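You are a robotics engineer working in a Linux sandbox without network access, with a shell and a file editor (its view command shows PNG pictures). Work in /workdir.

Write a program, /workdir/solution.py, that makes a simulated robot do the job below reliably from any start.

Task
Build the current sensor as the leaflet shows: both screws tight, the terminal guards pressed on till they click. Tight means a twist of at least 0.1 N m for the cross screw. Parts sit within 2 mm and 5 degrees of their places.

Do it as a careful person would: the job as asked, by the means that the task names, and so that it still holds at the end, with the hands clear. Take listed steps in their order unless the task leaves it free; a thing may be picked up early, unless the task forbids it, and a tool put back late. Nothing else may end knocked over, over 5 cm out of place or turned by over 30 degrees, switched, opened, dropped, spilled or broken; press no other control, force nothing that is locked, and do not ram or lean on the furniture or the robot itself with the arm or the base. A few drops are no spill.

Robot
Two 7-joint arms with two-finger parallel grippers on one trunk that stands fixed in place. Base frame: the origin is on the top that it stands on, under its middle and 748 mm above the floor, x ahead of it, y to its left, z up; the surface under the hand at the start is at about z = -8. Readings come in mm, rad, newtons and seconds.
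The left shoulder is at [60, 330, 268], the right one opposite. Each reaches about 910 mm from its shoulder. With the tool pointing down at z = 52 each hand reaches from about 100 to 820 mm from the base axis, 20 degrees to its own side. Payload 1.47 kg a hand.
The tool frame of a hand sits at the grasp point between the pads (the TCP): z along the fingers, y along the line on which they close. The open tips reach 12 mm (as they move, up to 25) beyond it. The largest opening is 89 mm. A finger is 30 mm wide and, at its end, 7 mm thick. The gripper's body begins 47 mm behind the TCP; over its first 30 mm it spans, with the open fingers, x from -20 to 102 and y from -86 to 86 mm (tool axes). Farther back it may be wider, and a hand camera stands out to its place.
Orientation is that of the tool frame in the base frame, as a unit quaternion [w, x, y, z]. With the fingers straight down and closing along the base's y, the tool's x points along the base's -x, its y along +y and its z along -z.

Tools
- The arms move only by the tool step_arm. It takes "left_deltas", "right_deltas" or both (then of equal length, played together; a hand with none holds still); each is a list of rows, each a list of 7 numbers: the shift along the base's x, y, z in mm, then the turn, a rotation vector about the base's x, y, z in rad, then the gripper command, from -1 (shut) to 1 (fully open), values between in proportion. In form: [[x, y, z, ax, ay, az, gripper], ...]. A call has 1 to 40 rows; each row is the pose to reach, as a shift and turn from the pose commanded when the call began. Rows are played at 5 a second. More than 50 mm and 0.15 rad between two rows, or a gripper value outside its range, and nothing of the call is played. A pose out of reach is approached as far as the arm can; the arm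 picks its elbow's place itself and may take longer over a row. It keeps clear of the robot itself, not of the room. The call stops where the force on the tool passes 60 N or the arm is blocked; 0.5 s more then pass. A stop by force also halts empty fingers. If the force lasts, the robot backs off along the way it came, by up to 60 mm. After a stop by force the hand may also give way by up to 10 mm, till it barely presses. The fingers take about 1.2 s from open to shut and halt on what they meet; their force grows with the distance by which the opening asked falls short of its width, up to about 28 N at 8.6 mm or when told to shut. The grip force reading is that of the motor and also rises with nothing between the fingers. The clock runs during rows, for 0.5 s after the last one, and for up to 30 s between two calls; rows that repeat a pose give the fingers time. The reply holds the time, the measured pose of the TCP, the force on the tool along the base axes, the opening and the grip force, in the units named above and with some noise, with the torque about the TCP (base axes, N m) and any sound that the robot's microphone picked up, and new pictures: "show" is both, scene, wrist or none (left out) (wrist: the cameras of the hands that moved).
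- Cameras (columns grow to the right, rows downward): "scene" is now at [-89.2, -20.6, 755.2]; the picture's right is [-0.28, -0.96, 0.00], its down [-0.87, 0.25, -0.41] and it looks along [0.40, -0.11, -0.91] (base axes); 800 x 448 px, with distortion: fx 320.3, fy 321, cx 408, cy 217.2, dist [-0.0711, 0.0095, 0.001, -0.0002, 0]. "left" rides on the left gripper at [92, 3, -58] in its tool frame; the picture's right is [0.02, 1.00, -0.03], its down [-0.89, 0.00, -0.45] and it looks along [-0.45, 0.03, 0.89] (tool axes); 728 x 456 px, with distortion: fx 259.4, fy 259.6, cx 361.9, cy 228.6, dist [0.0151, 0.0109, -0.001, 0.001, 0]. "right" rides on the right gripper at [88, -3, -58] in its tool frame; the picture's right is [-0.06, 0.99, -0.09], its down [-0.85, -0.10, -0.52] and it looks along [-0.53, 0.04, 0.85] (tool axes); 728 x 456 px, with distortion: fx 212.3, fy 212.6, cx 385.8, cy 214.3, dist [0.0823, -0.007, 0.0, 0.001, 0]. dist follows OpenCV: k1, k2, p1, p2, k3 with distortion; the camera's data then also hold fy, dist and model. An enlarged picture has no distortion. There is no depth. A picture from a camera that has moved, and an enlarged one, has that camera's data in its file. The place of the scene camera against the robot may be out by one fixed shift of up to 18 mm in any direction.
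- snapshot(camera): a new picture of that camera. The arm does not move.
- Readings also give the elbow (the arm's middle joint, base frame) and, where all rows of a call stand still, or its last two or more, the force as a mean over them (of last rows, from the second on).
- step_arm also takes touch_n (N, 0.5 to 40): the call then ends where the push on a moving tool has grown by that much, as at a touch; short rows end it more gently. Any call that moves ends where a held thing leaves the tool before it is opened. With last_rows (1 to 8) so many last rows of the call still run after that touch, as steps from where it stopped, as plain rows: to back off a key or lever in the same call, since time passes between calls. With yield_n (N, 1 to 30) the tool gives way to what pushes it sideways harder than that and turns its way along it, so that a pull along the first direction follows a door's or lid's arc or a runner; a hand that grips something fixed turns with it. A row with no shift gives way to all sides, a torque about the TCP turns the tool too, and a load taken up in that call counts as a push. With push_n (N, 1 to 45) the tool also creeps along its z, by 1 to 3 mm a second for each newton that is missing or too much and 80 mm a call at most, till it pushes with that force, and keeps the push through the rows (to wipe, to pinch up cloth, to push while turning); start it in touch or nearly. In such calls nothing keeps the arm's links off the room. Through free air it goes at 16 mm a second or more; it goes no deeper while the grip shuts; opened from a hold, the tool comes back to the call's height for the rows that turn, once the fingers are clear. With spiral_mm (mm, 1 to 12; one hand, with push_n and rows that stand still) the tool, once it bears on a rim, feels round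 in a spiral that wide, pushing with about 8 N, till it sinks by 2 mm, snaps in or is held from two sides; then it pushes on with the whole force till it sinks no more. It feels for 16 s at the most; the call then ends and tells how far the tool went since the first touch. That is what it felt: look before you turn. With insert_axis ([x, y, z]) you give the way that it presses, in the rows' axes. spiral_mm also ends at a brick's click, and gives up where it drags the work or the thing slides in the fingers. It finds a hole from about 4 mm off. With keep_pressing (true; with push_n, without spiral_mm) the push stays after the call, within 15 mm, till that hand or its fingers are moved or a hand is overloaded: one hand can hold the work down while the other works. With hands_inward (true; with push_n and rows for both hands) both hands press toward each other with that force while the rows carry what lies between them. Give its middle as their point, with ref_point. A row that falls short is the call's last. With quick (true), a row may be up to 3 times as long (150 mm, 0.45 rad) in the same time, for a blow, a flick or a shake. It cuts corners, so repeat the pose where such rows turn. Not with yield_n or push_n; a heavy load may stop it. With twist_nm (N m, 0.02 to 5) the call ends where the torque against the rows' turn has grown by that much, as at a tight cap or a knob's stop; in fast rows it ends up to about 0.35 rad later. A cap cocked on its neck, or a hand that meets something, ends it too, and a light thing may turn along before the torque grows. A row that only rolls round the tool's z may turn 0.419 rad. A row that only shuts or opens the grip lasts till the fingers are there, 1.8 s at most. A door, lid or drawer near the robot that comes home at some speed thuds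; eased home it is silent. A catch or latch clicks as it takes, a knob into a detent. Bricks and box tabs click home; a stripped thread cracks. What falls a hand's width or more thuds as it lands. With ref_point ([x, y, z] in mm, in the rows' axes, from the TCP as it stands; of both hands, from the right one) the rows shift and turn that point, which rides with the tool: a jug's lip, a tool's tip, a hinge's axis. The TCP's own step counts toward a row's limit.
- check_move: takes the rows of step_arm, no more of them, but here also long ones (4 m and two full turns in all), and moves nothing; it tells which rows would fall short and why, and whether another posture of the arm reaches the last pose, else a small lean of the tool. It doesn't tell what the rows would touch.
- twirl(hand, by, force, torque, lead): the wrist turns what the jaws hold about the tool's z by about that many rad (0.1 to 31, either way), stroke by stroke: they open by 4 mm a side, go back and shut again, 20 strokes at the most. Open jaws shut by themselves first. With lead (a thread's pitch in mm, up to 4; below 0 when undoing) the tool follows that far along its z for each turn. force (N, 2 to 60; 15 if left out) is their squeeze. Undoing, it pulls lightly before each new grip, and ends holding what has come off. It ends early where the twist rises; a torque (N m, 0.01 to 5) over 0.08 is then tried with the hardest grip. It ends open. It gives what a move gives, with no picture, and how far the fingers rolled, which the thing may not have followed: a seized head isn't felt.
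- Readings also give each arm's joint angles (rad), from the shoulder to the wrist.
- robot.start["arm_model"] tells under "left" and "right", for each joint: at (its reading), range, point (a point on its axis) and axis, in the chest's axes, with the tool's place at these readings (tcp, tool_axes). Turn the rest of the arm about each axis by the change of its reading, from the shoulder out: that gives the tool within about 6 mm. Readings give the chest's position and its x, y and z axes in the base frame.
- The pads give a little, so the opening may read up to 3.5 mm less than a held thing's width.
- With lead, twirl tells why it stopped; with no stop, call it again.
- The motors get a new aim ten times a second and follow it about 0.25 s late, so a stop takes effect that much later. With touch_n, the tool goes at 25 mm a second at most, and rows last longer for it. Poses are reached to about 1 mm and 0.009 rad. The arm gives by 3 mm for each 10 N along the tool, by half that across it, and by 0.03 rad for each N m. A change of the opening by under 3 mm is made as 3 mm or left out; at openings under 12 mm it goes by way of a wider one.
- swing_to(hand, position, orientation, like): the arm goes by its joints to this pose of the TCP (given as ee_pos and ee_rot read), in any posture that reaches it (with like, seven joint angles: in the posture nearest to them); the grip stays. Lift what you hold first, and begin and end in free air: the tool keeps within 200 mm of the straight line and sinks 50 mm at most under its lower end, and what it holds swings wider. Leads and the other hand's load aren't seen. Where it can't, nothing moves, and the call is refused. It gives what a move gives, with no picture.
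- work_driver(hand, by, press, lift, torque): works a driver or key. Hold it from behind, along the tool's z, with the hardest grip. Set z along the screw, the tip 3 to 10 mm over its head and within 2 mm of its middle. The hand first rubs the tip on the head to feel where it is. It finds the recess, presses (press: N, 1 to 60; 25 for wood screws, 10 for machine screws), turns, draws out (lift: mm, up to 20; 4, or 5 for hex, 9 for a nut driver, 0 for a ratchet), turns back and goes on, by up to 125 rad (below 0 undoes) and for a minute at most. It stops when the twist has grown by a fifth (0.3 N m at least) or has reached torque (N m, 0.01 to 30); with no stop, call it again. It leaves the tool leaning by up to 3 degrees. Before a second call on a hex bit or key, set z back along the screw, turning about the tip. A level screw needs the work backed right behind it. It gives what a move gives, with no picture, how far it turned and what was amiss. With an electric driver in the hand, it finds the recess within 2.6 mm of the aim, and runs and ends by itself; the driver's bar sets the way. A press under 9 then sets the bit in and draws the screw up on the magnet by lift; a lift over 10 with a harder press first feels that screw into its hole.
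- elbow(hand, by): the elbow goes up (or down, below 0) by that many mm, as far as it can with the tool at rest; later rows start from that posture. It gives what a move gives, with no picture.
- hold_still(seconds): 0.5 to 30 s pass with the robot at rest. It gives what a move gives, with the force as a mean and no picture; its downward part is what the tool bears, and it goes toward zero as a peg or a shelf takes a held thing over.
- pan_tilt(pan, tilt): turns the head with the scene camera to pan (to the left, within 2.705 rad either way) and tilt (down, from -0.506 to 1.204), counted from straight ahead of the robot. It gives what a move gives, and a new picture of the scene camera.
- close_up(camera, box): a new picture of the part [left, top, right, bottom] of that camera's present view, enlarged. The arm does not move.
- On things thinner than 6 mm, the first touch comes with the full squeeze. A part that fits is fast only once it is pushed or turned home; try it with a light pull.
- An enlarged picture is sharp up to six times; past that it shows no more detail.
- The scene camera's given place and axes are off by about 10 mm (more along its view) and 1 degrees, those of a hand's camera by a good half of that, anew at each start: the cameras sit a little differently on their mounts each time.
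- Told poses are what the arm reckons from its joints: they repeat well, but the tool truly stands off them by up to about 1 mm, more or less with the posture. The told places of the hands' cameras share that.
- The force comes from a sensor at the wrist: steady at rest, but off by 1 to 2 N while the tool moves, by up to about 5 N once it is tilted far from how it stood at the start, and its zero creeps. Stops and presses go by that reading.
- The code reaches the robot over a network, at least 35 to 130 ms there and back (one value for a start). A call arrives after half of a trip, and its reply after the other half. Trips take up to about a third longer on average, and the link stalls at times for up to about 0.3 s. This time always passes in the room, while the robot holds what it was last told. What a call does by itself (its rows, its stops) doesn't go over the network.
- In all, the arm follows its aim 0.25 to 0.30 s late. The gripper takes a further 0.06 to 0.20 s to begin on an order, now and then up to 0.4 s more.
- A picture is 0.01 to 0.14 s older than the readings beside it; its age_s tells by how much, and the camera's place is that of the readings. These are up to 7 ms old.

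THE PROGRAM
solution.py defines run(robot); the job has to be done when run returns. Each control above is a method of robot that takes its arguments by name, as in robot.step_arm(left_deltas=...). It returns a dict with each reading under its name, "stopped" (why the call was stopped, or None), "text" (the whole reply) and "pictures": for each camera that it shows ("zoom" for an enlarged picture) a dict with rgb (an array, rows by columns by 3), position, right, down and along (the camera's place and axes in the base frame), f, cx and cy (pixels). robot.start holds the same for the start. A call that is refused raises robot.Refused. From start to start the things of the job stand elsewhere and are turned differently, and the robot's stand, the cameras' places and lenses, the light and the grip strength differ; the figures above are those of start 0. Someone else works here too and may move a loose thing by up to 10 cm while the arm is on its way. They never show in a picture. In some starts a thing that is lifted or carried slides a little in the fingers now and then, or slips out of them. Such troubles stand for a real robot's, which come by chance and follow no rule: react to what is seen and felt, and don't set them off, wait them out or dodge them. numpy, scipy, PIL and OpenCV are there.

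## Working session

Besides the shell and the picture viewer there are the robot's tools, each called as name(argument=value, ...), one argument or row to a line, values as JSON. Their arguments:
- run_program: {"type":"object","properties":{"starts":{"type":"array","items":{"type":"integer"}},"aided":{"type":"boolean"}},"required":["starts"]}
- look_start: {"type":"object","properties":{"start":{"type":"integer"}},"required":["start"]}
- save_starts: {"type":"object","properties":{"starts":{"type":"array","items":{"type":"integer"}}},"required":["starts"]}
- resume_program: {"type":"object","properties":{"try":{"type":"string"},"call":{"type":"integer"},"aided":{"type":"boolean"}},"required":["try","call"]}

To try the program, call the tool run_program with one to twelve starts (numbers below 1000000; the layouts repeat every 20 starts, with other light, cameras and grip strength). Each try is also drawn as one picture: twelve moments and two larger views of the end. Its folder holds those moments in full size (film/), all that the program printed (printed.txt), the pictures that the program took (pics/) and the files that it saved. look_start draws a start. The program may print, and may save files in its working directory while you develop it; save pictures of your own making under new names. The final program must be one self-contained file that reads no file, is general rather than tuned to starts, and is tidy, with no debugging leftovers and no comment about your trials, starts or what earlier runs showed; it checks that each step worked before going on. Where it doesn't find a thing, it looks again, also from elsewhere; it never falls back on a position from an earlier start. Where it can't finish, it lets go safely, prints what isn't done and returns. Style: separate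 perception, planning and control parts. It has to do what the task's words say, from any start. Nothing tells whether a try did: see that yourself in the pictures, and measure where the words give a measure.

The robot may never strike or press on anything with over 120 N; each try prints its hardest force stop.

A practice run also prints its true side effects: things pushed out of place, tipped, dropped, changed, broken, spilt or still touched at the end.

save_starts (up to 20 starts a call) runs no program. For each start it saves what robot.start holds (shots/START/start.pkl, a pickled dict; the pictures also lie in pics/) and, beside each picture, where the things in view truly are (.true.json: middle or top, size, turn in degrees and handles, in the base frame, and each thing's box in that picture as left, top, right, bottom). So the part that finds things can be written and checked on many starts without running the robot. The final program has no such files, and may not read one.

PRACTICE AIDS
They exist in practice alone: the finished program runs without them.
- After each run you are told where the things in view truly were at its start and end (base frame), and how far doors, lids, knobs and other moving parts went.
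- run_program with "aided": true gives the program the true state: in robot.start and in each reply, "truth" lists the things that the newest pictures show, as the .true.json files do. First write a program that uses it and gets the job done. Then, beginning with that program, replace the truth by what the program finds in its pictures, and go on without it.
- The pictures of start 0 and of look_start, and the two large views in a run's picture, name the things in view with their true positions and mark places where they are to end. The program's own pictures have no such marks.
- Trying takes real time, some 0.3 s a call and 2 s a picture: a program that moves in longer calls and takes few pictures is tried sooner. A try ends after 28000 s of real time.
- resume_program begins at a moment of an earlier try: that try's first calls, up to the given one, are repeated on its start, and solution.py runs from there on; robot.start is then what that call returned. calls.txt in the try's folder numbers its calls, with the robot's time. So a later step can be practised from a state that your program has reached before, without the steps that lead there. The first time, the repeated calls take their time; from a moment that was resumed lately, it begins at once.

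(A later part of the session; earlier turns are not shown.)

```bash
cd /workdir && cat src/24_calibrate.py src/26_recognise.py src/28_track.py
```

```text
def find_fixture(picture, world, low, high, yaws, step):
    view = PlanView(picture, low, high, world.table + PLATE_THICKNESS + 3, step)
    found = view.peaks(FIXTURE_PATTERN, yaws, world.scale, 0.3, 60, 1)
    return shifted(found[0][1], -3 * EZ) if found else None


def apparent_fixture(picture, world):
    """The pose that the fixture seems to have in a picture whose camera is off its told pose."""
    middle, yaw = world.fixture.pose[:2, 3], heading(world.fixture.pose)
    T = find_fixture(picture, world, middle - 180, middle + 180, yaw + np.linspace(-0.12, 0.12, 7), 2)
    if T is None:
        return None
    for spread, reach, stride in ((6, 9, 0.025), (2, 3, 0.008)):
        options = []
        for farther, spin in itertools.product(np.arange(-4, 5) * stride, np.arange(-2, 3) * stride):
            moved = pose(T[:3, 3] + farther * (T[:3, 3] - picture.eye), rot(EZ * spin) @ T[:3, :3])
            options.append(best_shift(picture, world.fixture.shape, moved, reach, [(world.base.shape, moved)], spread))
        T = max(options, key=first)[1]
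    return T


def rough_camera_error(pictures, seeming, world):
    """The camera's error and the fixture's pose that explain how the fixture seemed to stand."""
    corners = lifted(rectangle(*world.fixture.shape.bounds[1, :2]), 3)
    pixels = [p.project(apply(T, corners)) for p, T in zip(pictures, seeming)]
    sigma = np.array([6, 6, 6, 0.012, 0.012, 0.012, 30, 30, 10, 0.001, 0.001, 0.1])

    def misfit(x):
        points = apply(nudged(world.fixture.pose, x[6:]), corners)
        return np.concatenate([x / sigma] + [(p.pixels(apply(inverse(nudged(p.camera, x)), points)) - u).ravel() / 2
                                             for p, u in zip(pictures, pixels)])

    x = least_squares(misfit, np.zeros(12), x_scale=sigma, loss="soft_l1").x
    return nudged(np.eye(4), x), nudged(world.fixture.pose, x[6:])


def refine_camera_error(pictures, things, reach):
    """Fits the things' edges in all pictures; moves cameras and things, and gives the camera's shift and a size factor."""
    pairs = list(itertools.product(range(len(pictures)), range(len(things))))
    sightings = [Sighting(pictures[i], *things[k].screen, reach, [t.screen for t in things if t is not things[k]])
                 for i, k in pairs]
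    sigma = np.concatenate([[0.02], np.repeat([5, 0.01], 3), np.tile([5, 5, 5, 0.003, 0.003, 0.05], len(things)),
                            np.tile(np.repeat([0.15, 0.0006], 3), len(pictures))])

    def model(x):
        error, *nudges = x[1:].reshape(-1, 6)
        return [apply(inverse(nudged(nudged(pictures[i].camera, error), nudges[len(things) + i]))
                      @ nudged(things[k].pose, nudges[k]), s.points * (1 + k * x[0])) for (i, k), s in zip(pairs, sightings)]

    x, _ = settle(sightings, model, np.zeros(len(sigma)), sigma, reach / 3)
    for picture in pictures:
        picture.camera = nudged(picture.camera, x[1:])
    for k, thing in enumerate(things):
        thing.pose = nudged(thing.pose, x[7 + 6 * k:])
    return nudged(np.eye(4), x[1:]), 1 + x[0]


def find_base(pictures, world):
    """Finds the base in the fixture, either way round, and its size."""
    options = []
    for factor, spin in itertools.product(np.linspace(0.93, 1.09, 11) / world.scale, np.linspace(-0.04, 0.04, 5)):
        shape, T = world.base.shape.scaled(factor), world.fixture.pose @ turn(EZ * spin)
        shifts = [best_shift(p, shape, T, 7) for p in pictures[:2]]
        options.append((sum(score for score, _ in shifts), factor, max(shifts, key=first)[1]))
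    _, factor, T = max(options, key=first)
    world.resize(world.scale * factor)
    return max((fit_pose(pictures, world.base.shape, T @ turn(EZ * way_round), (2, 2, 0.3, 0, 0, 0.02), 1.0,
                         [world.fixture.screen]) for way_round in (0, np.pi)), key=lambda fit: fit.support).pose


def error_by_fingers(pictures, error, tool):
    """Corrects a hand camera's error so that it sees the fingers where they are."""
    for picture in pictures:
        picture.camera, picture.screens = picture.camera @ error, []
    fit = fit_pose(pictures, fingers_shape(), tool, (0.5, 0.5, 1, 0, 0, 0.005), 2.5, frame=tool)
    log('fingers', fit.support, (inverse(tool) @ fit.pose)[:3, 3])  # DEV
    camera = pictures[0].camera
    return inverse(camera) @ tool @ inverse(fit.pose) @ camera if fit.support > 0.55 else np.eye(4)


def calibrate(pictures, finger_pictures, tool, world):
    """Finds a hand camera's error, the size of the parts and the poses of fixture and base; None if it can't."""
    seeming = [apparent_fixture(p, world) for p in pictures]
    pictures, seeming = [p for p, T in zip(pictures, seeming) if T is not None], [T for T in seeming if T is not None]
    if len(pictures) < 3:
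        return None
    error, world.fixture.pose = rough_camera_error(pictures, seeming, world)
    for picture in pictures:
        picture.camera = picture.camera @ error
    for reach in (3, 2, 1.2, 0.8):
        error = error @ refine_camera_error(pictures, [world.fixture], reach)[0]
    world.base.pose = find_base(pictures, world)
    for reach in (1.0, 0.6, 0.6):
        shift, factor = refine_camera_error(pictures, [world.fixture, world.base], reach)
        error = error @ shift
        world.resize(world.scale * factor)
    fit = fit_pose(pictures, *world.base.screen, (1, 1, 0.3, 0, 0, 0.01), 0.6, [world.fixture.screen])
    shift = error_by_fingers(finger_pictures, error, tool)
    rise = np.mean([(p.camera @ shift - p.camera)[2, 3] for p in pictures])
    for thing in (world.fixture, world.base):
        thing.pose = pose(thing.pose[:3, 3] + rise * EZ, rot(EZ * heading(thing.pose)))
    world.table = world.fixture.pose[2, 3] - PLATE_THICKNESS
    log('calibrated', fit.support, world.scale, error[:3, 3], rotvec(error) * 1e3, fit.pose[:3, 3], fit.pose[2, :2] * 1e3, np.degrees(heading(fit.pose)), (inverse(world.fixture.pose) @ fit.pose)[:3, 3])  # DEV
    return error @ shift if fit.support > 0.3 else None
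def resting_pose(kind, shape, rest, place, yaw):
    """The pose of a thing that lies in this way at a place on the table."""
    height, spin = rest
    T = pose(rotation=rot(EZ * yaw) @ rot(spin))
    corners = apply(T, np.vstack(shape.corners))
    middle = apply(T, (0, 0, 52) if kind is DRIVER else shape.bounds.mean(0))
    return shifted(T, place - (middle[0], middle[1], corners[:, 2].min() - height))


def swivelled(picture, shape, T, angle, reach, blur):
    """The best match of a shape that may be turned by up to this angle about the vertical and shifted by reach."""
    middle = pose(apply(T, shape.bounds.mean(0)))
    return max((best_shift(picture, shape, middle @ turn(spin * EZ) @ inverse(middle) @ T, reach,
                           spread=picture.spread(T[:3, 3], blur)) for spin in np.linspace(-angle, angle, 5)), key=first)


def best_fit(pictures, kind, world, pixel, yaw, rests, screens, reach):
    """Tries the ways in which a thing could lie at a pixel of the first picture."""
    shape, picture = world.shape(kind), pictures[0]
    period = np.pi if len(kind.symmetries) > 1 and rests is kind.rests else 2 * np.pi
    stride = np.pi / 12 if kind.small else 0.05
    if kind.small:
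        yaws = yaw + np.arange(0, period, stride)
    else:
        yaws = [yaw + flip + spin for flip in np.arange(0, period, np.pi) for spin in (-stride, 0, stride)]
    spread = picture.spread(picture.at_height(pixel, world.table), 1.3)
    guesses = []
    for rest, angle in itertools.product(rests, yaws):
        T = resting_pose(kind, shape, rest, world.table * EZ, angle)
        place = picture.at_height(pixel, apply(T, shape.bounds.mean(0))[2])
        guesses.append(best_shift(picture, shape, shifted(T, place * (1, 1, 0)), reach, spread=spread))
    guesses = [swivelled(picture, shape, T, 0.4 * stride, 2, 0.5) for _, T in best_of(guesses, 5)]
    free = len(rests) > 1
    sigma = (4, 4, 3 if free else 1, *[0.05 if free else 0.01] * 2, 0.2)
    return max((fit_pose(pictures, shape, T, sigma, 1.5 if kind.small else 2.5, screens) for _, T in best_of(guesses, 3)),
               key=lambda fit: fit.support)


def examine(pictures, kind, world, spot, others, reach=8):
    """The thing of this kind that best explains the pictures at a spot (a pose on the table)."""
    shape = world.shape(kind)
    radius = norm(np.ptp(shape.bounds, axis=0)) / 2
    crops = [p.cropped(spot[None, :3, 3], (1.6 if kind is DRIVER else 1.1) * radius + reach + 8) for p in pictures]
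    screens = [t.screen for t in others if norm(t.centre - spot[:3, 3]) < t.radius + radius
               and (t.kind is None or kind.small and not t.kind.small)]
    pixel = crops[0].project(spot[:3, 3])
    fit = best_fit(crops, kind, world, pixel, heading(spot), kind.rests, screens, reach)
    thing = Thing(kind, shape, fit.pose, fit.support)
    if thing.trust < CERTAIN and kind.odd_rests:
        fit = best_fit(crops, kind, world, pixel, heading(spot), kind.odd_rests, screens, reach)
        if fit.support - ODD_REST_DOUBT > thing.trust:
            thing = Thing(kind, shape, fit.pose, fit.support - ODD_REST_DOUBT)
    return thing


def in_sight(picture, point):
    """Whether the camera sees a point past the hands, the arms and the mast."""
    ray = np.linspace(point, picture.eye, 40)[1:-8]
    gaps = cdist(ray, picture.balls[:, :3]) - picture.balls[:, 3]
    free = min(gaps.min(initial=1), mast_distance(ray[ray[:, 2] < 500]).min(initial=1), column_distance(ray).min())
    return free > 0 and unscreened(picture, point[None])[0] and picture.colours(point).any()


def share_in_view(picture, thing):
    points = apply(thing.pose, thing.shape.points[::3])
    return np.mean(unscreened(picture, points) & picture.colours(points).any(1))


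def covered(points, thing, eye):
    """The share of the points that lie within the thing's outline as seen from eye."""
    back = inverse(thing.pose)
    return thing.shape.hides(apply(back, eye + 2 * (points - eye)), apply(back, eye), 1.5).mean()


def without_doubles(things, eye):
    """Of things that claim the same patch of a picture, keeps the likelier."""
    kept = []
    for thing in sorted(things, key=lambda t: t.trust + 0.1 * (not t.kind.small), reverse=True):
        rivals = [t for t in kept if thing.trust < CERTAIN or t.kind.colour == thing.kind.colour]
        if all(covered(apply(thing.pose, thing.shape.points[::3]), t, eye) < 0.55 for t in rivals):
            kept.append(thing)
    return kept


def recognise(view, world, kinds=KINDS):
    """The loose things that a plan view shows."""
    picture, found = view.picture, []
    view.blank(world.fixture, world.base, *world.fitted())
    for kind in kinds:
        yaws = np.arange(0, np.pi, np.pi / (2 if kind.small else 36))
        tries = 3 * kind.count + 2
        for score, spot in view.peaks(kind.pattern, yaws, world.scale if kind.sized else 1.0, 0.35, 10, 60):
            point = spot[None, :3, 3]
            sure = [t for t in found if t.trust > (SURE if t.kind.colour != kind.colour or t.kind is kind else CERTAIN)]
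            taken = any(covered(point, t, picture.eye) for t in sure if kind.small or t.kind.colour == kind.colour)
            if tries and not taken and world.is_open(point[0]) and in_sight(picture, point[0]):
                tries -= 1
                thing = examine([picture], kind, world, spot, [world.fixture, world.base, *sure])
                thing.note = score, thing.trust  # DEV
                thing.trust *= min(score + 0.35, 1) * min(share_in_view(picture, thing) + 0.2, 1)
                found.append(thing)
    return without_doubles([thing for thing in found if thing.trust > LIKELY], picture.eye)


def find_backdrop(view, world):
    """Makes out where the bare mat ends behind the fixture."""
    ys = Backdrop.Y[Backdrop.Y >= Backdrop.NEAREST]
    points = apply(world.fixture.pose, np.reshape(box_corners(Backdrop.X, ys, [-PLATE_THICKNESS]), (-1, len(ys), 3)))
    cells = (view.picture.at_height(view.picture.project(points), view.z) - view.points[0, 0])[..., :2] / view.step
    inside = ((cells > 0) & (cells < view.shown.shape[::-1])).all(-1)
    taken = (lookup(np.where(view.shown, view.maps["other"], 1), cells) > 0.5) | ~inside
    taken = np.pad(ndimage.binary_fill_holes(taken), ((0, 0), (0, 9)), constant_values=True)
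    bulky = ndimage.binary_dilation(ndimage.binary_opening(taken, np.ones((8, 8))), iterations=4, mask=taken)
    first_cell = bulky.argmax(1)
    blue = np.pad(lookup(view.maps["blue"], cells), ((0, 0), (0, 20)))
    bins = np.take_along_axis(blue, first_cell[:, None] + np.arange(6), 1).mean(1) > 0.3
    return Backdrop(ys[0] + (first_cell - 0.5) * Backdrop.STEP, bins)
def screens_round(world, thing):
    return [t.screen for t in world.near(thing.centre, thing.radius + 25, [thing])]


def find_again(picture, thing, world, reach):
    """Looks for a resting thing within reach of its last pose, turned as it was."""
    crop = picture.cropped(apply(thing.pose, thing.shape.box), reach + 6)
    _, T = best_shift(crop, thing.shape, thing.pose, reach, spread=crop.spread(thing.centre, 1.3))
    _, T = swivelled(crop, thing.shape, T, 1.5 / thing.radius, 2, 0.5)
    lean = 0.04 if tilt(thing.pose) > 0.03 or len(thing.kind.rests) > 1 else 0.005
    return fit_pose([crop], thing.shape, T, (4, 4, 50 * lean, lean, lean, 0.1), 1.5 if thing.kind.small else 2.5)


def settle_on_table(pictures, thing, world):
    """The exact pose of a resting thing; it counts as lying flat on the table unless the pictures tell otherwise."""
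    screens = screens_round(world, thing)
    fits = [fit_pose(pictures, thing.shape, thing.pose, (3, 3, 3, 0.08, 0.08, 0.1), 1.5, screens)]
    T = levelled(thing.kind, thing.shape, fits[0].pose, world.table)
    shift, spin = difference(fits[0].pose, T)
    if norm(shift) < 2.5 and norm(spin) * thing.radius < 2.5:
        fits.append(fit_pose(pictures, thing.shape, T, (3, 3, 0.3, 0, 0, 0.1), 1.1, screens))
    log('settle', [(round(f.support, 2), f.pose[:3, 3] - world.table * EZ, np.degrees([tilt(f.pose), heading(f.pose)])) for f in fits])  # DEV
    return fits[-1] if fits[-1].support > fits[0].support - 0.05 else fits[0]


def levelled(kind, shape, T, table):
    """The nearest pose in which the thing lies flat on the table."""
    ups = [*np.eye(3), *-np.eye(3)]
    if kind is SCREW:
        ups = [-EZ, np.cos(SCREW_LEAN) * EZ + np.sin(SCREW_LEAN) * unit(T[2, :3] * (1, 1, 0))]
    up = T[:3, :3] @ max(ups, key=lambda v: v @ T[2, :3])
    middle = pose(apply(T, shape.bounds.mean(0)))
    T = middle @ turn(unit(np.cross(up, EZ)) * np.arccos(min(up[2], 1))) @ inverse(middle) @ T
    return shifted(T, EZ * (table - apply(T, np.vstack(shape.corners))[:, 2].min()))


def find_in_hand(picture, thing, tool):
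    """The pose of a thing between the pads, where it can slide and swivel."""
    frame = tool @ pose((0, 0, 20))
    spin = 0.1 if thing.kind in (BOARD, SCREW) else 0.01
    snug = (0.1, 0.5, 0.1, 0.003, 0.003, spin) if thing.kind.small else (0.3, 0.5, 0.3, 0.005, 0.01, spin)
    fit = fit_pose([picture], thing.shape, thing.pose, snug, 1.0, frame=frame)
    if fit.support > 0.72:
        return fit
    guesses = []
    for slide, swivel in itertools.product(np.arange(-1, 13), np.arange(-8, 9) * min(0.05, 2 / thing.radius)):
        T = shifted(frame @ turn(swivel * EY) @ inverse(frame) @ thing.pose, -slide * EZ)
        guesses.append((best_shift(picture, thing.shape, T, 0, spread=picture.spread(thing.centre, 1))[0], T))
    slid = max((fit_pose([picture], thing.shape, T, (0.3, 0.3, 1, 0.005, 0.05, spin), 1.5, frame=frame)
                for _, T in best_of(guesses, 4)), key=lambda f: f.support)
    log('slid?', fit.support, slid.support)  # DEV
    return slid if slid.support > fit.support + 0.07 else fit


def find_base_again(picture, world):
    """The pose of the base, which has some play in the fixture."""
    base, screens = world.base, screens_round(world, world.base)
    fits = [fit_pose([picture], base.shape, base.pose, (2, 2, 1, 0.002, 0.002, 0.02), 1.5, screens)]
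    if fits[0].support < 0.5:
        spread = picture.spread(base.centre, 1)
        guesses = [best_shift(picture, base.shape, base.pose @ turn(spin * EZ), 10, screens, spread)
                   for spin in np.linspace(-0.07, 0.07, 9)]
        fits.append(fit_pose([picture], base.shape, max(guesses, key=first)[1], (2, 2, 1, 0.002, 0.002, 0.02), 1.5, screens))
    return max(fits, key=lambda fit: fit.support)
```

```bash
cd /workdir && cat src/40_kinematics.py src/42_ways.py src/44_grasps.py
```

```text
# ----------------------------------------------------------------------------------------------
# Planning: arm postures and free ways
# ----------------------------------------------------------------------------------------------

class Chain:
    """The kinematics of one arm; all methods work on many postures at once."""

    def __init__(self, reading, side):
        model = reading["arm_model"][side]
        chest = pose(reading["chest position"], np.array(reading["chest axes"]).T)
        self.rest = np.array(model["at"])
        self.low, self.high = np.array(model["range"]).T
        self.points = apply(chest, model["point"])
        self.axes = unit(np.array(model["axis"]) @ chest[:3, :3].T)
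        axes = Rotation.from_matrix(np.array(model["tool_axes"]).T).as_matrix()
        self.tool = chest @ pose(model["tcp"], axes)
        self.shoulder = self.points[0]
        self.crosses = np.array([np.cross(np.eye(3), a) for a in self.axes])

    def forward(self, q):
        """Tool poses, joint points and joint axes."""
        q = np.atleast_2d(q) - self.rest
        R, t = np.tile(np.eye(3), (len(q), 1, 1)), np.zeros((len(q), 3))
        points, axes = [], []
        for i, K in enumerate(self.crosses):
            points.append(R @ self.points[i] + t)
            axes.append(R @ self.axes[i])
            angle = q[:, i, None, None]
            R = R @ (np.eye(3) + np.sin(angle) * K + (1 - np.cos(angle)) * (K @ K))
            t = points[-1] - R @ self.points[i]
        T = np.tile(np.eye(4), (len(q), 1, 1))
        T[:, :3, :3], T[:, :3, 3] = R, t
        return T @ self.tool, np.stack(points, 1), np.stack(axes, 1)

    def solve(self, targets, seeds, rounds=25, margin=0.06):
        """Postures near the seeds for the target poses, and which of them get there."""
        q = np.array(np.atleast_2d(seeds), float)
        low, high = self.low + margin, self.high - margin
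        free = np.ones(q.shape)
        for k in range(rounds + 1):
            T, points, axes = self.forward(q)
            spin = Rotation.from_matrix(targets[..., :3, :3] @ T[:, :3, :3].transpose(0, 2, 1)).as_rotvec()
            error = np.hstack([(targets[..., :3, 3] - T[:, :3, 3]) / 250, spin])
            there = np.abs(error).max(1) < 1e-3
            if k == rounds or there.all():
                return q, there
            J = np.concatenate([np.cross(axes, T[:, None, :3, 3] - points) / 250, axes], 2) * free[..., None]
            step = (J @ np.linalg.solve(J.transpose(0, 2, 1) @ J + 1e-3 * np.eye(6), error[..., None]))[..., 0]
            q += step / np.maximum(np.abs(step).max(1, keepdims=True) / 0.6, 1)
            free = np.where((q < low) | (q > high), 0.05, 1.0)
            q = np.clip(q, low, high)
def surface_points(box, spacing):
    axes = [np.linspace(a, b, int(np.ceil((b - a) / spacing)) + 1) for a, b in box]
    grid = np.array(box_corners(*axes))
    low, high = np.transpose(box)
    return grid[((grid == low) | (grid == high)).any(1)]


@functools.lru_cache(None)
def hand_points(gap, spacing=34.0):
    return np.vstack([surface_points(box, spacing) for box in hand_boxes(gap)])


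def carried(poses, points):
    """The points, given in the tool frame, for each of the tool poses."""
    poses = np.reshape(poses, (-1, 4, 4))
    return points @ poses[:, :3, :3].transpose(0, 2, 1) + poses[:, None, :3, 3]


def blend(start, end, step=40.0, spin=0.14, extra_turn=0.0):
    """Poses in even steps from start (left out) to end; extra_turn is added to the turn about the vertical."""
    w, *_, z = Rotation.from_matrix(end[:3, :3] @ start[:3, :3].T).as_quat(scalar_first=True)
    twist = wrap(2 * np.arctan2(z, w))
    lean = rotvec(rot(-twist * EZ) @ end[:3, :3] @ start[:3, :3].T)
    twist += extra_turn
    shift = end[:3, 3] - start[:3, 3]
    count = int(max(norm(shift) / step, np.hypot(twist, norm(lean)) / spin)) + 1
    return [pose(start[:3, 3] + f * shift, rot(f * twist * EZ) @ rot(f * lean) @ start[:3, :3])
            for f in np.arange(1, count + 1) / count]


class Planner:
    """Finds postures and free ways for one arm."""

    EASY = np.array([0.7, -0.2, -0.3, 2.2, -0.1, 1.0, 0.0])
    WEIGHTS = np.array([0.25, 0.3, 0.25, 0.1, 0.2, 0.1, 0.06])
    SEEDS = np.array([(q1, -0.3, q3, 2.4, q5, q6, q7) for q1, q3 in ((-0.6, 0), (0.6, 0), (1.8, 0), (1.5, -1), (0, 1))
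                      for q5, q6 in ((0, 1), (1.6, 1.2), (-1.6, 1.2), (0, -0.7), (2.9, -0.7), (-2.9, -0.7))
                      for q7 in (-1.6, 1.6)])
    RADII = np.array([70, 68, 62, 66, 66, 54, 48, 46, 46, 46, 58, 46, 44, 42])
    MARGIN = 12.0

    def __init__(self, chain, world):
        self.chain, self.world = chain, world
        self.side = int(np.sign(chain.shoulder[1]))
        self.hand = hand_points(FULL_GAP)
        self.skip = ()
        self.other = np.zeros((0, 4))

    def links(self, q):
        """Tool poses and the centres of balls that cover the links."""
        T, points, axes = self.chain.forward(q)
        shoulder, top, elbow, wrist, flange = (points[:, i] for i in (1, 2, 3, 4, 6))
        forearm = axes[:, 4] * np.sign(((wrist - elbow) * axes[:, 4]).sum(1, keepdims=True))
        balls = [shoulder + f * (top - shoulder) for f in (0, 0.3, 0.6, 0.85)] + [elbow]
        balls += [wrist - d * forearm for d in (280, 225, 170, 115, 60, 0)]
        return T, np.stack(balls + [flange - d * T[:, :3, 2] for d in (105, 60, 15)], 1)

    def body(self, q):
        """The whole arm in one posture as balls (centre, radius), for the other arm to keep clear of."""
        T, balls = self.links(q)
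        hand = np.array([(0, 0, -110, 62), (0, 45, -45, 48), (0, -45, -45, 48), (0, 0, 0, 50), (80, 0, -80, 42)])
        return np.vstack([np.column_stack([balls[0], self.RADII]),
                          np.column_stack([apply(T[0], hand[:, :3]), hand[:, 3]])])

    def from_other(self, points):
        gaps = cdist(points.reshape(-1, 3), self.other[:, :3]) - self.other[:, 3]
        return gaps.min(1, initial=1e3).reshape(points.shape[:-1])

    def arm_room(self, q):
        """For each posture, the least distance of the links from the room, the other arm and the own hand."""
        T, balls = self.links(q)
        outer = np.min([self.world.room_distance(balls), balls[..., 2] - self.world.table - 35,
                        self.from_other(balls), column_distance(balls, [-self.side])], 0) - self.RADII
        wrist = column_distance(balls[:, 7:], [self.side]) - self.RADII[7:] + 6
        hand = carried(T, self.hand[::3])
        own = np.linalg.norm(hand[:, :, None] - balls[:, None, :9], axis=3) - self.RADII[:9]
        return np.min([outer.min(1), wrist.min(1), own.min((1, 2))], 0)

    def hand_room(self, poses):
        """For each tool pose, the least distance of the hand and its load from anything else."""
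        points = carried(poses, self.hand)
        return np.minimum(self.world.distance(points, self.skip), self.from_other(points)).min(1)

    def strain(self, q):
        """How awkward postures are."""
        spare = np.minimum(q - self.chain.low, self.chain.high - q)
        return ((q - self.EASY) ** 2 * self.WEIGHTS + 3 * np.maximum(1 - spare / 0.4, 0) ** 2).sum(-1)

    def postures(self, poses):
        """Postures for the first pose from which the tool gets through the others, and their strains; best first."""
        q, there = self.chain.solve(poses[-1], self.SEEDS)
        q, strain = q[there], np.zeros(there.sum())
        for T in poses[::-1]:
            if len(q):
                q, there = self.chain.solve(T, q, 8)
                there &= self.arm_room(q) > 4
                q, strain = q[there], np.maximum(strain, self.strain(q))[there]
        order = np.argsort(strain)
        return q[order], strain[order]

    def follow(self, q, poses):
        """The postures in which the arm passes the poses, or None if it can't."""
        path = [q]
        for T in poses:
            solved, there = self.chain.solve(T, path[-1], 6, 0.03)
            if not there[0] or np.abs(solved[0] - path[-1]).max() > 0.6:
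                return None
            path.append(solved[0])
        room = self.arm_room(path)
        return np.array(path[1:]) if room.min() > min(2, room[0] - 2) else None

    def routes(self, start, end):
        """Free ways of the tool, each up, across and down, the low and direct ones first."""
        ends = np.array([start, end])
        need = np.minimum(self.hand_room(ends) - 1, self.MARGIN)
        heights = carried(ends, self.hand)[..., 2].min(1) - self.world.table
        twist = wrap(heading(end @ inverse(start)))
        for extra_turn in (0, -2 * np.pi * np.sign(twist)):
            for detour in (None, (300, 150 * self.side)):
                for level in (0, 25, 45, 60, 80, 110, 160, 230):
                    first, last = (shifted(T, EZ * max(level - h, 0)) for T, h in zip(ends, heights))
                    across = blend(first, last, 20 if detour else 40, 0.07 if detour else 0.14, extra_turn)
                    if detour:
                        bow = np.append(detour - (first[:2, 3] + last[:2, 3]) / 2, 0)
                        across = [shifted(T, bow * np.sin(np.pi * k / len(across))) for k, T in enumerate(across, 1)]
                    way = [start, *blend(start, first), *across, *blend(last, end)]
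                    fine = np.array([T for a, b in zip(way, way[1:]) for T in blend(a, b, 14, 0.1)])
                    away = np.linalg.norm(fine[:, None, :3, 3] - ends[:, :3, 3], axis=2)
                    if (self.hand_room(fine) > np.minimum((need + 0.1 * np.maximum(away - 30, 0)).min(1),
                                                          self.MARGIN)).all():
                        yield [T for a, b in zip(way, way[1:]) for T in blend(a, b, 45, 0.145)]
                        break

    def swing_is_free(self, a, b, need):
        """Whether the straight way between two postures is free and keeps close to the tool's straight line."""
        q = np.linspace(a, b, int(np.abs(b - a).max() / 0.08) + 3)
        T = self.chain.forward(q)[0]
        places = T[:, :3, 3]
        stray = cdist(places, np.linspace(places[0], places[-1], 20)).min(1).max()
        if stray > 160 or places[:, 2].min() < min(places[[0, -1], 2]) - 35:
            return False
        room = self.arm_room(q)
        return room.min() > min(8, room[0] - 1, room[-1] - 1) and self.hand_room(T).min() > need

    def swings(self, start, goal, random):
        """Postures that lead from start to goal by straight ways of the joints, or None."""
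        need = min(2 * self.MARGIN, *self.hand_room(self.chain.forward([start, goal])[0]) - 3)
        trees = [[start]], [[goal]]
        if self.swing_is_free(start, goal, need):
            return [goal]
        for k in range(250):
            middle = start + random.uniform(0, 1, 7) * (goal - start)
            middle += random.uniform(0, 0.6) * (self.EASY - middle) + random.normal(0, 0.25 + k / 400, 7)
            middle = np.clip(middle, self.chain.low + 0.15, self.chain.high - 0.15)
            if self.arm_room(middle)[0] < 20 or self.hand_room(self.chain.forward(middle)[0])[0] < 50:
                continue
            links = []
            for tree in trees:
                nearest = sorted(tree, key=lambda path: len(path) + norm(path[-1] - middle))[:3]
                link = next((path for path in nearest if self.swing_is_free(path[-1], middle, need)), None)
                if link:
                    links.append(link)
                    tree.append(link + [middle])
            if len(links) == 2:
                return links[0][1:] + [middle] + links[1][::-1]
        return None
# ----------------------------------------------------------------------------------------------
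# Planning: where the parts go and how they are held
# ----------------------------------------------------------------------------------------------

class Stage:
    """One step of the leaflet: the seats in the base, and how far over its seat a part first meets a guide."""

    def __init__(self, kind, places, entry, yaw=0.0):
        self.kind, self.places, self.entry, self.yaw = kind, np.array(places, float), entry, yaw

    def seats(self, scale):
        return [pose(place * scale, rot(self.yaw * EZ)) for place in self.places]


PHASES = (0, -PITCH, PITCH)
BAR_TOP, HOOD_TOP = PEDESTAL_Z + BAR_THICKNESS, TOWER_Z + HOOD_PAD
STAGES = (Stage(CORE, [(x, 0, FLOOR_Z) for x in PHASES], 4.5),
          Stage(BAR, [(x, 0, PEDESTAL_Z) for x in PHASES], 16.0, QUARTER),
          Stage(BLOCK, [(x, 0, BAR_TOP) for x in PHASES], 12.5),
          Stage(BOARD, [(0, 0, LEDGE_Z)], 6.0),
          Stage(HOOD, [(0, 0, HOOD_TOP - HOOD_HEIGHT)], 19.0),
          Stage(SCREW, [(k * SCREW_X, 0, TOWER_Z + SHANK) for k in SIGNS], HOOD_PAD),
          Stage(GUARD, [(0, k * STUD_Y, STUD_Z - 2) for k in SIGNS], 2.0))


class Hold:
    """A way to hold a thing: the tool's pose in the thing's frame and the width between the pads."""

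    def __init__(self, tips, yaw, width, cost=0.0, pitch=0.0):
        self.tool = tool_down(tips, yaw, pitch) @ pose((0, 0, -tip_reach(width)))
        self.width, self.cost = width, cost


def fitting_holds(thing, scale):
    """The holds in which a part can be put into the base."""
    width, both_ways = np.ptp(thing.shape.bounds[:, 1]), (0, np.pi)
    if thing.kind is CORE:
        return [Hold((0, 0, z), yaw, width, cost) for z, cost in ((11, 0), (15.5, 1)) for yaw in both_ways]
    if thing.kind is BAR:
        return [Hold((-x * scale * np.cos(yaw), 0, z), yaw, width, 0.1 * abs(x - 34) + z)
                for x in (27, 34, 42, 50) for z in (-1, 0.4) for yaw in both_ways]
    if thing.kind is BLOCK:
        return [Hold((0, 0, z), yaw, width, cost) for z, cost in ((3, 0), (7, 1)) for yaw in both_ways]
    if thing.kind is BOARD:
        return [Hold((0, CONNECTOR_Y * scale, 6), yaw, 2 * CONNECTOR_RADIUS * scale, 1 - np.sin(yaw))
                for yaw in np.arange(8) * np.pi / 4]
    if thing.kind is HOOD:
        return [Hold((x, 0, 11), yaw, width, 0.04 * abs(x)) for x in (0, -20, 20) for yaw in both_ways]
    if thing.kind is SCREW:
        lean = tool_down((0, 0, 1.5 * scale), 0, SCREW_LEAN)
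        return [Hold(apply(lean, (11.3, 0, 5.4 * scale - 0.4)), 0, width, 0, SCREW_LEAN)]
    return [Hold((x, 0, GUARD_HEIGHT * scale - 4), yaw, width, 0.05 * abs(x)) for x in (0, -15, 15) for yaw in both_ways]


@functools.lru_cache(None)
def finger_points(width, opening):
    """Points on the fingers and their links, both at the opening and shut on the width."""
    return np.vstack([surface_points(box, 3.5 if k < 4 else 10) for gap in (width, opening)
                      for k, box in enumerate(hand_boxes(gap)[:6])])


def finger_room(world, tool, width, opening, skip):
    """The least distance of the fingers from the things round them; the tips may just touch what lies below."""
    points = apply(tool, finger_points(round(width), round(opening))) + 1.3 * EZ
    points = points[points[:, 2] < world.table + 75]
    return min([t.shape.distance(apply(inverse(t.pose), points)).min(initial=99)
                for t in world.near(tool[:3, 3], 70, skip)], default=99)


def backed(tool, distance):
    return tool @ pose((0, 0, -distance))


def standoff(world, tool, opening):
    """How far back along its fingers the hand can go from this pose without meeting the room."""
    distances = np.arange(0, 131, 10)
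    points = carried([backed(tool, d) for d in distances], hand_points(round(opening), 17.0))
    free = np.min([mast_distance(points), column_distance(points), world.backdrop_distance(points)], (0, 2)) > 6
    body = apply(tool, hand_points(round(opening))[hand_points(round(opening))[:, 2] < -15])
    return distances[np.append(free, False).argmin() - 1] if free[0] and world.distance(body).min() > -25 else 0


class Plan:
    """Which arm takes which thing in which hold, and the pose to which it brings it."""

    def __init__(self, arm, thing, hold, opening, goal, cost):
        self.arm, self.thing, self.hold, self.opening, self.goal, self.cost = arm, thing, hold, opening, goal, cost

    @property
    def tool(self):
        return self.thing.pose @ self.hold.tool


def free_holds(world, thing, holds):
    """Those of the holds for which the hand has room, each with a cost and an opening; best first."""
    found = []
    for hold in holds:
        tool = thing.pose @ hold.tool
        if apply(tool, [(k * 13, j * (hold.width / 2 + 9), tip_reach(hold.width))
                        for k in SIGNS for j in SIGNS])[:, 2].min() < world.table - 0.9:
            continue
        room, spare = max((min(finger_room(world, tool, hold.width, hold.width + 2 * spare, [thing]), spare), spare)
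                          for spare in (2.5, 5))
        distance = standoff(world, tool, hold.width + 2 * spare)
        if room > 0.8 and distance >= 50:
            found.append((hold.cost + 5 / room - 0.01 * distance, hold, hold.width + 2 * spare))
    return sorted(found, key=first)


def arm_cost(planner, tool, distance):
    """How awkward it is for an arm to come to this pose along its fingers."""
    return min(planner.postures([shifted(tool, distance * EZ), tool])[1], default=np.inf)


def plan_fitting(planners, world, thing, seat):
    """The best plan to take a part and put it on its seat, or None."""
    plans = []
    turns = [turn(k * np.pi / 6 * EZ) for k in range(12)] if thing.kind is SCREW else thing.kind.symmetries[:2]
    for cost, hold, opening in free_holds(world, thing, fitting_holds(thing, world.scale)):
        if plans and cost > min(plan.cost for plan in plans):
            break
        goals = [world.base.pose @ seat @ same for same in turns]
        goals = [T for T in goals if finger_room(world, T @ hold.tool, hold.width, hold.width + 3, [thing]) > -1.2]
        for arm, planner in planners.items():
            taking = cost + arm_cost(planner, thing.pose @ hold.tool, 80)
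            plans += [Plan(arm, thing, hold, opening, T, taking + arm_cost(planner, T @ hold.tool, 50))
                      for T in goals if taking < np.inf]
    return min((plan for plan in plans if plan.cost < np.inf), key=lambda plan: plan.cost, default=None)
```

```bash
cd /workdir && cat src/50_control.py src/60_setup.py src/64_handle.py src/66_job.py
```

```text
# ----------------------------------------------------------------------------------------------
# Control: arms and cameras
# ----------------------------------------------------------------------------------------------

class Trouble(Exception):
    """A step did not work."""


class Unreachable(Trouble):
    """The arm found no way to a pose."""


class Rig:
    """The robot with its newest readings."""

    def __init__(self, robot, world):
        self.robot, self.reading = robot, robot.start
        self.random = np.random.default_rng(0)
        self.arms = [Arm(self, side, world) for side in ("left", "right")]
        self.scene = Camera(self, "scene", robot.start["pictures"]["scene"])

    def call(self, control, **arguments):
        try:
            reply = getattr(self.robot, control)(**arguments)
        except self.robot.Refused as refusal:
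            raise Unreachable(f"{control} was refused: {refusal}") from refusal
        if "left_ee_pos" in reply:
            self.reading = reply
        return reply

    def turn_head(self, pan, tilt_down):
        self.scene.told = told_pose(self.call("pan_tilt", pan=pan, tilt=tilt_down)["pictures"]["scene"])


def told_pose(data):
    axes = Rotation.from_matrix(np.column_stack([data["right"], data["down"], data["along"]]))
    return pose(data["position"], axes.as_matrix())


class Camera:
    """A camera, fixed or on an arm, and the error of its told pose."""

    def __init__(self, rig, name, data, arm=None):
        self.rig, self.name, self.arm = rig, name, arm
        self.lens = Picture(data, np.eye(4), name)
        self.told = inverse(self.carrier) @ told_pose(data)
        self.error = np.eye(4)

    @property
    def carrier(self):
        return self.arm.pose if self.arm else np.eye(4)

    @property
    def mount(self):
        return self.told @ self.error

    def picture(self, data):
        picture = Picture(data, told_pose(data) @ self.error, self.name)
        picture.screens = [(hand_shape(round(self.arm.gap)), self.arm.pose)] if self.arm else []
        picture.balls = np.vstack([arm.body[:9 if arm is self.arm else None] for arm in self.rig.arms])
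        return picture

    def whole(self):
        return self.picture(self.rig.call("snapshot", camera=self.name)["pictures"][self.name])

    def part(self, middle, zoom):
        """An enlarged picture round a pixel of the whole view."""
        half = self.lens.size / 2 / np.clip(zoom, 1, 6)
        middle = np.clip(middle, half, self.lens.size - half)
        box = np.round([*(middle - half), *(middle + half)]).astype(int).tolist()
        return self.picture(self.rig.call("close_up", camera=self.name, box=box)["pictures"]["zoom"])

    def close_up(self, points, margin=0.0):
        """An enlarged picture of these points and of so many mm round them."""
        local = apply(inverse(self.carrier @ self.mount), np.atleast_2d(points))
        pixels = self.lens.pixels(local[:, None] + margin * np.array([EX, -EX, EY, -EY])).reshape(-1, 2)
        pixels = np.clip(pixels, 0, self.lens.size)
        low, high = pixels.min(0), pixels.max(0)
        return self.part((low + high) / 2, (self.lens.size / (high - low + 1)).min())

    def mosaic(self, points, zoom):
        """One large picture of the area that these points cover, pieced together from enlarged ones."""
        pixels = self.lens.pixels(apply(inverse(self.carrier @ self.mount), points))
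        pixels = pixels[self.lens.contains(pixels)]
        tile, low, high = self.lens.size / zoom, pixels.min(0), pixels.max(0)
        counts = np.ceil((high - low + 1) / (0.85 * tile))
        cell = (high - low + 1) / counts
        tiles = [self.part(low + (index + 0.5) * cell, zoom) for index in np.unique((pixels - low) // cell, axis=0)]
        return pieced(tiles, self.whole())


class Arm:
    """One arm with its gripper, its camera and what it holds."""

    def __init__(self, rig, side, world):
        self.rig, self.side, self.world = rig, side, world
        self.camera = Camera(rig, side, rig.reading["pictures"][side], self)
        self._planner = Planner(Chain(rig.reading, side), world)
        self.opening = FULL_GAP
        self.load = self.load_pose = None

    def read(self, name):
        return np.array(self.rig.reading[f"{self.side}_{name}"], float)

    @property
    def pose(self):
        return pose(self.read("ee_pos"), Rotation.from_quat(self.read("ee_rot"), scalar_first=True).as_matrix())

    @property
    def joints(self):
        return self.read("joint angles")

    @property
    def gap(self):
        return float(self.read("finger_gap"))

    @property
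    def other(self):
        return next(arm for arm in self.rig.arms if arm is not self)

    @property
    def body(self):
        return self._planner.body(self.joints)

    @property
    def planner(self):
        """The arm's planner, brought up to date with the opening, the load and the other arm."""
        planner = self._planner
        planner.hand, planner.skip = hand_points(round(self.gap)), (self.load,)
        if self.load:
            box = np.transpose(self.load.shape.bounds)
            planner.hand = np.vstack([planner.hand, apply(self.load_pose, surface_points(box, 15))])
        planner.other = self.other.body
        return planner

    @property
    def lone_planner(self):
        """The arm's planner for when the other arm has made room."""
        planner = self.planner
        planner.other = planner.other[:0]
        return planner

    def rows(self, poses, start):
        """The rows for these poses, in the whole steps in which the arm moves."""
        rows, spin = [], np.zeros(3)
        for T in poses:
            shift, short = difference(start, T)
            shift, short = shift.round(), short * (np.abs(short) > 0.0055)
            spin = min((short + k * 2 * np.pi * unit(short) for k in (0, -1, 1)), key=lambda v, last=spin: norm(v - last))
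            rows.append([*shift.tolist(), *spin.tolist(), float(np.clip(2 * self.opening / FULL_GAP - 1, -1, 1))])
        return {f"{self.side}_deltas": rows}

    def play(self, poses, **options):
        """Moves through the poses, one row each; tells why it stopped early, or None."""
        start = self.pose
        for k in range(0, len(poses), 40):
            chunk = poses[k:k + 40]
            stopped = self.rig.call("step_arm", **self.rows(chunk, start), **options)["stopped"]
            if stopped:
                return stopped
            start = chunk[-1]
        return None

    def move(self, target, step=30.0, **options):
        return self.play(blend(self.pose, target, step), **options)

    def shift(self, shift, step=30.0, **options):
        return self.move(shifted(self.pose, shift), step, **options)

    def rest(self, rows=2):
        self.play([self.pose] * rows)

    def grip(self, opening):
        if opening != self.opening:
            self.opening = opening
            self.rest()

    def reaches(self, poses):
        """Whether the robot itself finds all these poses in reach."""
        thinned = poses[::-1][::len(poses) // 40 + 1][::-1]
        return "fall short" not in self.rig.call("check_move", **self.rows(thinned, self.pose))["text"]

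    def travel(self, target, onward=()):
        """Goes through free air to the target, in a posture that also reaches the onward poses."""
        planner = self.planner
        ahead = [T for a, b in zip([target, *onward], onward) for T in blend(a, b, 40, 0.25)]
        postures, strains = planner.postures([target, *ahead])
        for way in planner.routes(self.pose, target):
            path = planner.follow(self.joints, way + ahead)
            if path is None or planner.strain(path[len(way) - 1:]).max() > min(strains, default=np.inf) + 1.5:
                continue
            if self.reaches(way + ahead):
                return self.pass_through(way)
        for posture in postures[np.argsort(strains + 0.2 * np.abs(postures - self.joints).sum(1))][:3]:
            try:
                self.swing_above(target, posture)
            except Unreachable:
                continue
            way = blend(self.pose, target)
            if self.reaches(way + ahead):
                return self.pass_through(way)
        raise Unreachable(f"the {self.side} arm finds no way to {target[:3, 3].round()}")

    def pass_through(self, way):
        stopped = self.play(way)
        shift, spin = difference(self.pose, way[-1])
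        if stopped or norm(shift) > 6 or norm(spin) > 0.05:
            raise Unreachable(f"the {self.side} arm did not get through: {stopped}")

    def airy(self, T, posture):
        """The way up from a pose to where the hand has room to swing, and the posture there."""
        planner, way = self.planner, [T]
        while planner.hand_room(way[-1])[0] < 70 and len(way) < 8:
            path = planner.follow(posture, [shifted(way[-1], 25 * EZ)])
            if path is None or np.diff(planner.hand_room([way[-1], shifted(way[-1], 25 * EZ)]))[0] < -1:
                break
            way, posture = way + [shifted(way[-1], 25 * EZ)], path[0]
        return way, posture

    def swing_above(self, target, posture):
        """Changes the posture by the joints and ends above the target."""
        way, _ = self.airy(self.pose, self.joints)
        if len(way) > 1:
            self.pass_through(way[1:])
        stations = self.planner.swings(self.joints, self.airy(target, posture)[1], self.rig.random)
        if stations is None:
            raise Unreachable(f"the {self.side} arm has no room to change its posture")
        for q in stations:
            T = self._planner.chain.forward(q)[0][0]
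            quaternion = Rotation.from_matrix(T[:3, :3]).as_quat(scalar_first=True)
            reply = self.rig.call("swing_to", hand=self.side, position=T[:3, 3].tolist(),
                                  orientation=quaternion.tolist(), like=q.tolist())
            if reply["stopped"]:
                raise Trouble(f"the {self.side} arm was stopped: {reply['stopped']}")

    def park(self):
        """Takes the arm up and aside, out of the other's way and out of the scene camera's view."""
        home = tool_down((310, 410 * self._planner.side, 320), 0.0)
        if norm(self.pose[:3, 3] - home[:3, 3]) > 10:
            posture = self._planner.chain.solve(home, [1.3, -0.9, -1.1, 2.3, -0.7, 1.5, 0.6])[0][0]
            try:
                self.swing_above(home, posture)
            except Unreachable:
                self.travel(home)

    def view(self, point, yaw, slant, distance):
        """The tool pose from which the camera looks at the point: from the side yaw, slant off the vertical."""
        mount = self.camera.mount
        T = tool_down((0, 0, 0), yaw, np.arctan2(-mount[0, 2], mount[2, 2]) - slant)
        return shifted(T, point + distance * rot(EZ * yaw) @ rot(EY * slant) @ EZ - T[:3, :3] @ mount[:3, 3])
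# ----------------------------------------------------------------------------------------------
# The job: getting to know the place
# ----------------------------------------------------------------------------------------------

def varied_views(arm, point, count):
    """Easy tool poses from which the camera sees the point, turned as differently as can be."""
    planner, views = arm.planner, []
    for slant, yaw in itertools.product((0.25, -0.2, 0.7), np.arange(8) * np.pi / 4):
        T = arm.view(point, yaw, slant, 215)
        postures, strains = planner.postures([T])
        if len(postures) and planner.hand_room(T)[0] > 35 and planner.arm_room(postures[0])[0] > 25:
            views.append((T, postures[0], strains[0] + abs(slant - 0.25)))
    chosen = [min(views, key=lambda view: view[2])]
    while len(chosen) < count:
        chosen.append(max(views, key=lambda view: min(norm(view[0][:3, 2] - T[:3, 2]) + 0.3 * norm(view[0][:3, 0] - T[:3, 0])
                                                      for T, _, _ in chosen) - 0.45 * view[2]))
    order = min(itertools.permutations(chosen[1:]),
                key=lambda rest: np.abs(np.diff([q for _, q, _ in (chosen[0], *rest)], axis=0)).max(1).sum())
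    return [T for T, _, _ in (chosen[0], *order)]


def calibrate_hand(arm, world):
    """Looks at the fixture from several sides to learn how the hand's camera sits."""
    for count in (5, 8):
        arm.camera.error, pictures = np.eye(4), []
        arm.park()
        tool, aim = arm.pose, world.fixture.pose[:3, 3]
        fingers = [arm.camera.close_up(apply(tool, (0, k * 47, 0)), 26) for k in SIGNS]
        for T in varied_views(arm, aim, count):
            try:
                arm.travel(shifted(T, world.fixture.pose[:3, 3] - aim))
            except Unreachable:
                continue
            arm.rest(1)
            pictures.append(arm.camera.close_up(apply(world.fixture.pose, world.fixture.shape.box), 22 if pictures else 50))
            seeming = apparent_fixture(pictures[0], world) if len(pictures) == 1 else None
            if seeming is not None:
                world.fixture.pose = pose((*seeming[:2, 3], aim[2]), seeming[:3, :3])
        keep(pictures, 'cal')  # DEV
        error = calibrate(pictures, fingers, tool, world)
        if error is not None:
            arm.camera.error = error
            return
    raise Trouble(f"the {arm.side} camera does not make out the base")


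def calibrate_scene(camera, world):
    """Corrects the scene camera by the fixture, whose place the hands' cameras have measured."""
    picture = camera.close_up(apply(world.fixture.pose, world.fixture.shape.box), 45)
    keep([picture], 'fix')  # DEV
    T = apparent_fixture(picture, world)
    if T is not None:
        T = fit_pose([picture], world.fixture.shape, T, (10, 10, 15, 0.02, 0.02, 0.02), 3, [(world.base.shape, T)]).pose
        camera.error = camera.error @ inverse(picture.camera) @ world.fixture.pose @ inverse(T) @ picture.camera
# ----------------------------------------------------------------------------------------------
# The job: handling the parts
# ----------------------------------------------------------------------------------------------

class Lost(Trouble):
    """A part is not where it was thought to be."""


def look_closely(arm, thing, world):
    """Measures a resting thing and its neighbours with the hand's camera."""
    arm.rest(1)
    wide = arm.camera.close_up(apply(thing.pose, thing.shape.box), 55)
    near = arm.camera.close_up(apply(thing.pose, thing.shape.box), 18)
    keep([wide, near], 'look')  # DEV
    for other in world.near(thing.centre, thing.radius + 45, [thing, world.fixture, world.base, *world.fitted()]):
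        if share_in_view(wide, other) > 0.4:
            fit = find_again(wide, other, world, 7)
            log('neighbour', other.kind.name, fit.support, difference(other.pose, fit.pose)[0])  # DEV
            other.pose = fit.pose if fit.support > 0.45 else other.pose
    spot = pose(thing.centre, rot(heading(thing.pose) * EZ))
    seen = examine([near], thing.kind, world, spot, [t for t in world.things if t is not thing], 13)
    fit = settle_on_table([near], seen, world)
    log('look', thing.kind.name, seen.trust, fit.support, difference(thing.pose, fit.pose)[0])  # DEV
    if fit.support < 0.42:
        raise Lost(f"the {thing.kind.name} is not where it was")
    thing.pose, thing.trust = fit.pose, fit.support
    return near


def creep(arm, target, heights, direction=EZ, touch=5.0):
    """Nears the target in stages, making up for the arm's lag at each; tells whether it met something."""
    return any(arm.move(shifted(target, height * direction), touch_n=touch) for height in heights)


def take(plan, world, replan):
    """Picks a thing up; gives the plan as it stands after a close look."""
    arm, thing = plan.arm, plan.thing
    arm.other.park()
    arm.grip(plan.opening)
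    arm.travel(backed(plan.tool, min(standoff(world, plan.tool, plan.opening), 50 + thing.radius)), [plan.tool])
    pictures = [look_closely(arm, thing, world)]
    plan = replan()
    if plan is None:
        raise Unreachable(f"no room to take the {thing.kind.name}")
    arm.grip(plan.opening)
    arm.travel(backed(plan.tool, 35), [plan.tool])
    arm.rest(1)
    pictures.append(arm.camera.close_up(apply(thing.pose, thing.shape.box), 6))
    keep(pictures[1:], 'near')  # DEV
    check = fit_pose(pictures[1:], *thing.screen, (1, 1, 0.5, 0.01, 0.01, 0.02), 1.5, screens_round(world, thing))
    log('check', check.support, difference(thing.pose, check.pose)[0])  # DEV
    if check.support < 0.35:
        raise Lost(f"the {thing.kind.name} has been moved")
    thing.pose = settle_on_table(pictures, thing, world).pose
    creep(arm, plan.tool, (16, 6, 2, 0), -plan.tool[:3, 2])
    log('at grasp', difference(arm.pose, plan.tool))  # DEV
    if norm(difference(arm.pose, plan.tool)[0]) > 2.5:
        raise Lost(f"the fingers met something above the {thing.kind.name}")
    arm.grip(0)
    if not -4.5 < arm.gap - plan.hold.width < 2:
        arm.grip(plan.opening)
        raise Lost(f"the fingers missed the {thing.kind.name}")
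    arm.load, arm.load_pose = thing, squeezed(inverse(arm.pose) @ thing.pose, plan.hold)
    measure_load(arm)
    arm.move(backed(arm.pose, 30), 10)
    return plan


def squeezed(T, hold):
    """The pose in the tool frame that a thing takes when the pads have centred it and turned it square."""
    grip = T @ hold.tool
    square = rot(np.cross(grip[:3, 1], EY)) @ grip[:3, :3]
    return pose(grip[:3, 3] * (1, 0, 1), square) @ inverse(hold.tool)


def measure_load(arm):
    thing = arm.load
    thing.pose = arm.pose @ arm.load_pose
    picture = arm.camera.close_up(apply(thing.pose, thing.shape.box), 6)
    fit = find_in_hand(picture, thing, arm.pose)
    keep([picture], 'held', tool=arm.pose, prior=thing.pose, fit=fit.pose, kind=thing.kind.name)  # DEV
    log('held', round(fit.support, 2), difference(arm.load_pose, inverse(arm.pose) @ fit.pose)[0], 1e3 * difference(arm.load_pose, inverse(arm.pose) @ fit.pose)[1], 'at', (inverse(arm.pose) @ fit.pose)[:3, 3], 'doubt', fit.doubt[:3])  # DEV
    thing.pose, arm.load_pose = fit.pose, inverse(arm.pose) @ fit.pose


def measure_base(arm, world):
    picture = arm.camera.close_up(apply(world.base.pose, world.base.shape.box), 4)
    fit = find_base_again(picture, world)
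    keep([picture], 'base', tool=arm.pose, prior=world.base.pose, fit=fit.pose)  # DEV
    log('base', round(fit.support, 2), difference(world.base.pose, fit.pose)[0], 1e3 * difference(world.base.pose, fit.pose)[1])  # DEV
    if fit.support > 0.3:
        world.move_base(pose(fit.pose[:3, 3], rot(heading(fit.pose) * EZ)))


def put_in(plan, stage, world):
    """Lowers the held part onto its seat and lets go."""
    arm, thing = plan.arm, plan.thing
    seat = inverse(world.base.pose) @ plan.goal

    def target():
        return world.base.pose @ seat @ inverse(arm.load_pose)

    top = max(apply(t.pose, t.shape.box)[:, 2].max() for t in [world.base, *world.fitted()])
    clear = top + 6 - apply(plan.goal, thing.shape.box)[:, 2].min()
    arm.travel(shifted(target(), (clear + 8) * EZ), [target()])
    entry = stage.entry * world.scale
    for heights in ((clear, entry + 6), (entry + 3, entry + 1, entry - 2, -1.5)):
        arm.rest(1)
        measure_load(arm)
        measure_base(arm, world)
        met = creep(arm, target(), heights)
        log('crept', met, difference(arm.pose, target()))  # DEV
    arm.grip(plan.hold.width + 5)
    thing.pose, thing.seat, arm.load = arm.pose @ arm.load_pose, seat, None
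    arm.shift((clear + 30) * EZ, 15)
    arm.rest(1)
    measure_base(arm, world)
    picture = arm.camera.close_up(apply(thing.pose, thing.shape.box), 8)
    fit = fit_pose([picture], *thing.screen, (1, 1, 1, 0.02, 0.02, 0.02), 1.5, screens_round(world, thing))
    keep([picture], 'seated', prior=thing.pose, fit=fit.pose, kind=thing.kind.name)  # DEV
    log('seated', round(fit.support, 2), difference(thing.pose, fit.pose))  # DEV
def survey(rig, world):
    for arm in rig.arms:
        arm.park()
    grid = np.array(box_corners(np.arange(-60, 700, 20), np.arange(-640, 641, 20), [0]))
    view = PlanView(rig.scene.mosaic(grid, 4.5), (-80, -660), (700, 660), world.table + 7, 2.0)
    keep([view.picture], 'survey')  # DEV
    world.backdrop = find_backdrop(view, world)
    found = sorted(recognise(view, world), key=lambda t: -t.trust)
    world.things = [world.fixture, world.base, *world.fitted()]
    for kind in KINDS:
        world.things += [t for t in found if t.kind is kind][:kind.count - sum(t.kind is kind for t in world.fitted())]
    log('survey', *[f'\n   {t.kind.name} {t.trust:.2f} {t.centre.round()} {np.degrees(tilt(t.pose)):.0f}' for t in world.things[2:]])  # DEV


def prepare(rig, world):
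    rig.turn_head(0.0, 1.15)
    T = find_fixture(rig.scene.whole(), world, (100, -550), (700, 550), np.radians(np.arange(-180, 0, 4)), 3)
    world.fixture.pose = world.base.pose = T
    for arm in sorted(rig.arms, key=lambda a: -abs(a.pose[1, 3])):
        arm.park()
    for arm in rig.arms:
        calibrate_hand(arm, world)
        arm.park()
    calibrate_scene(rig.scene, world)
    survey(rig, world)


def fit_part(rig, world, stage, seat):
    planners = {arm: arm.lone_planner for arm in rig.arms}
    plans = [plan_fitting(planners, world, thing, seat) for thing in world.loose(stage.kind)]
    log('plans', [p and (p.arm.side, round(p.cost, 1), p.thing.centre.round()) for p in plans])  # DEV
    plan = min(filter(None, plans), key=lambda p: p.cost)
    plan = take(plan, world, lambda: plan_fitting({plan.arm: plan.arm.planner}, world, plan.thing, seat))
    put_in(plan, stage, world)
```

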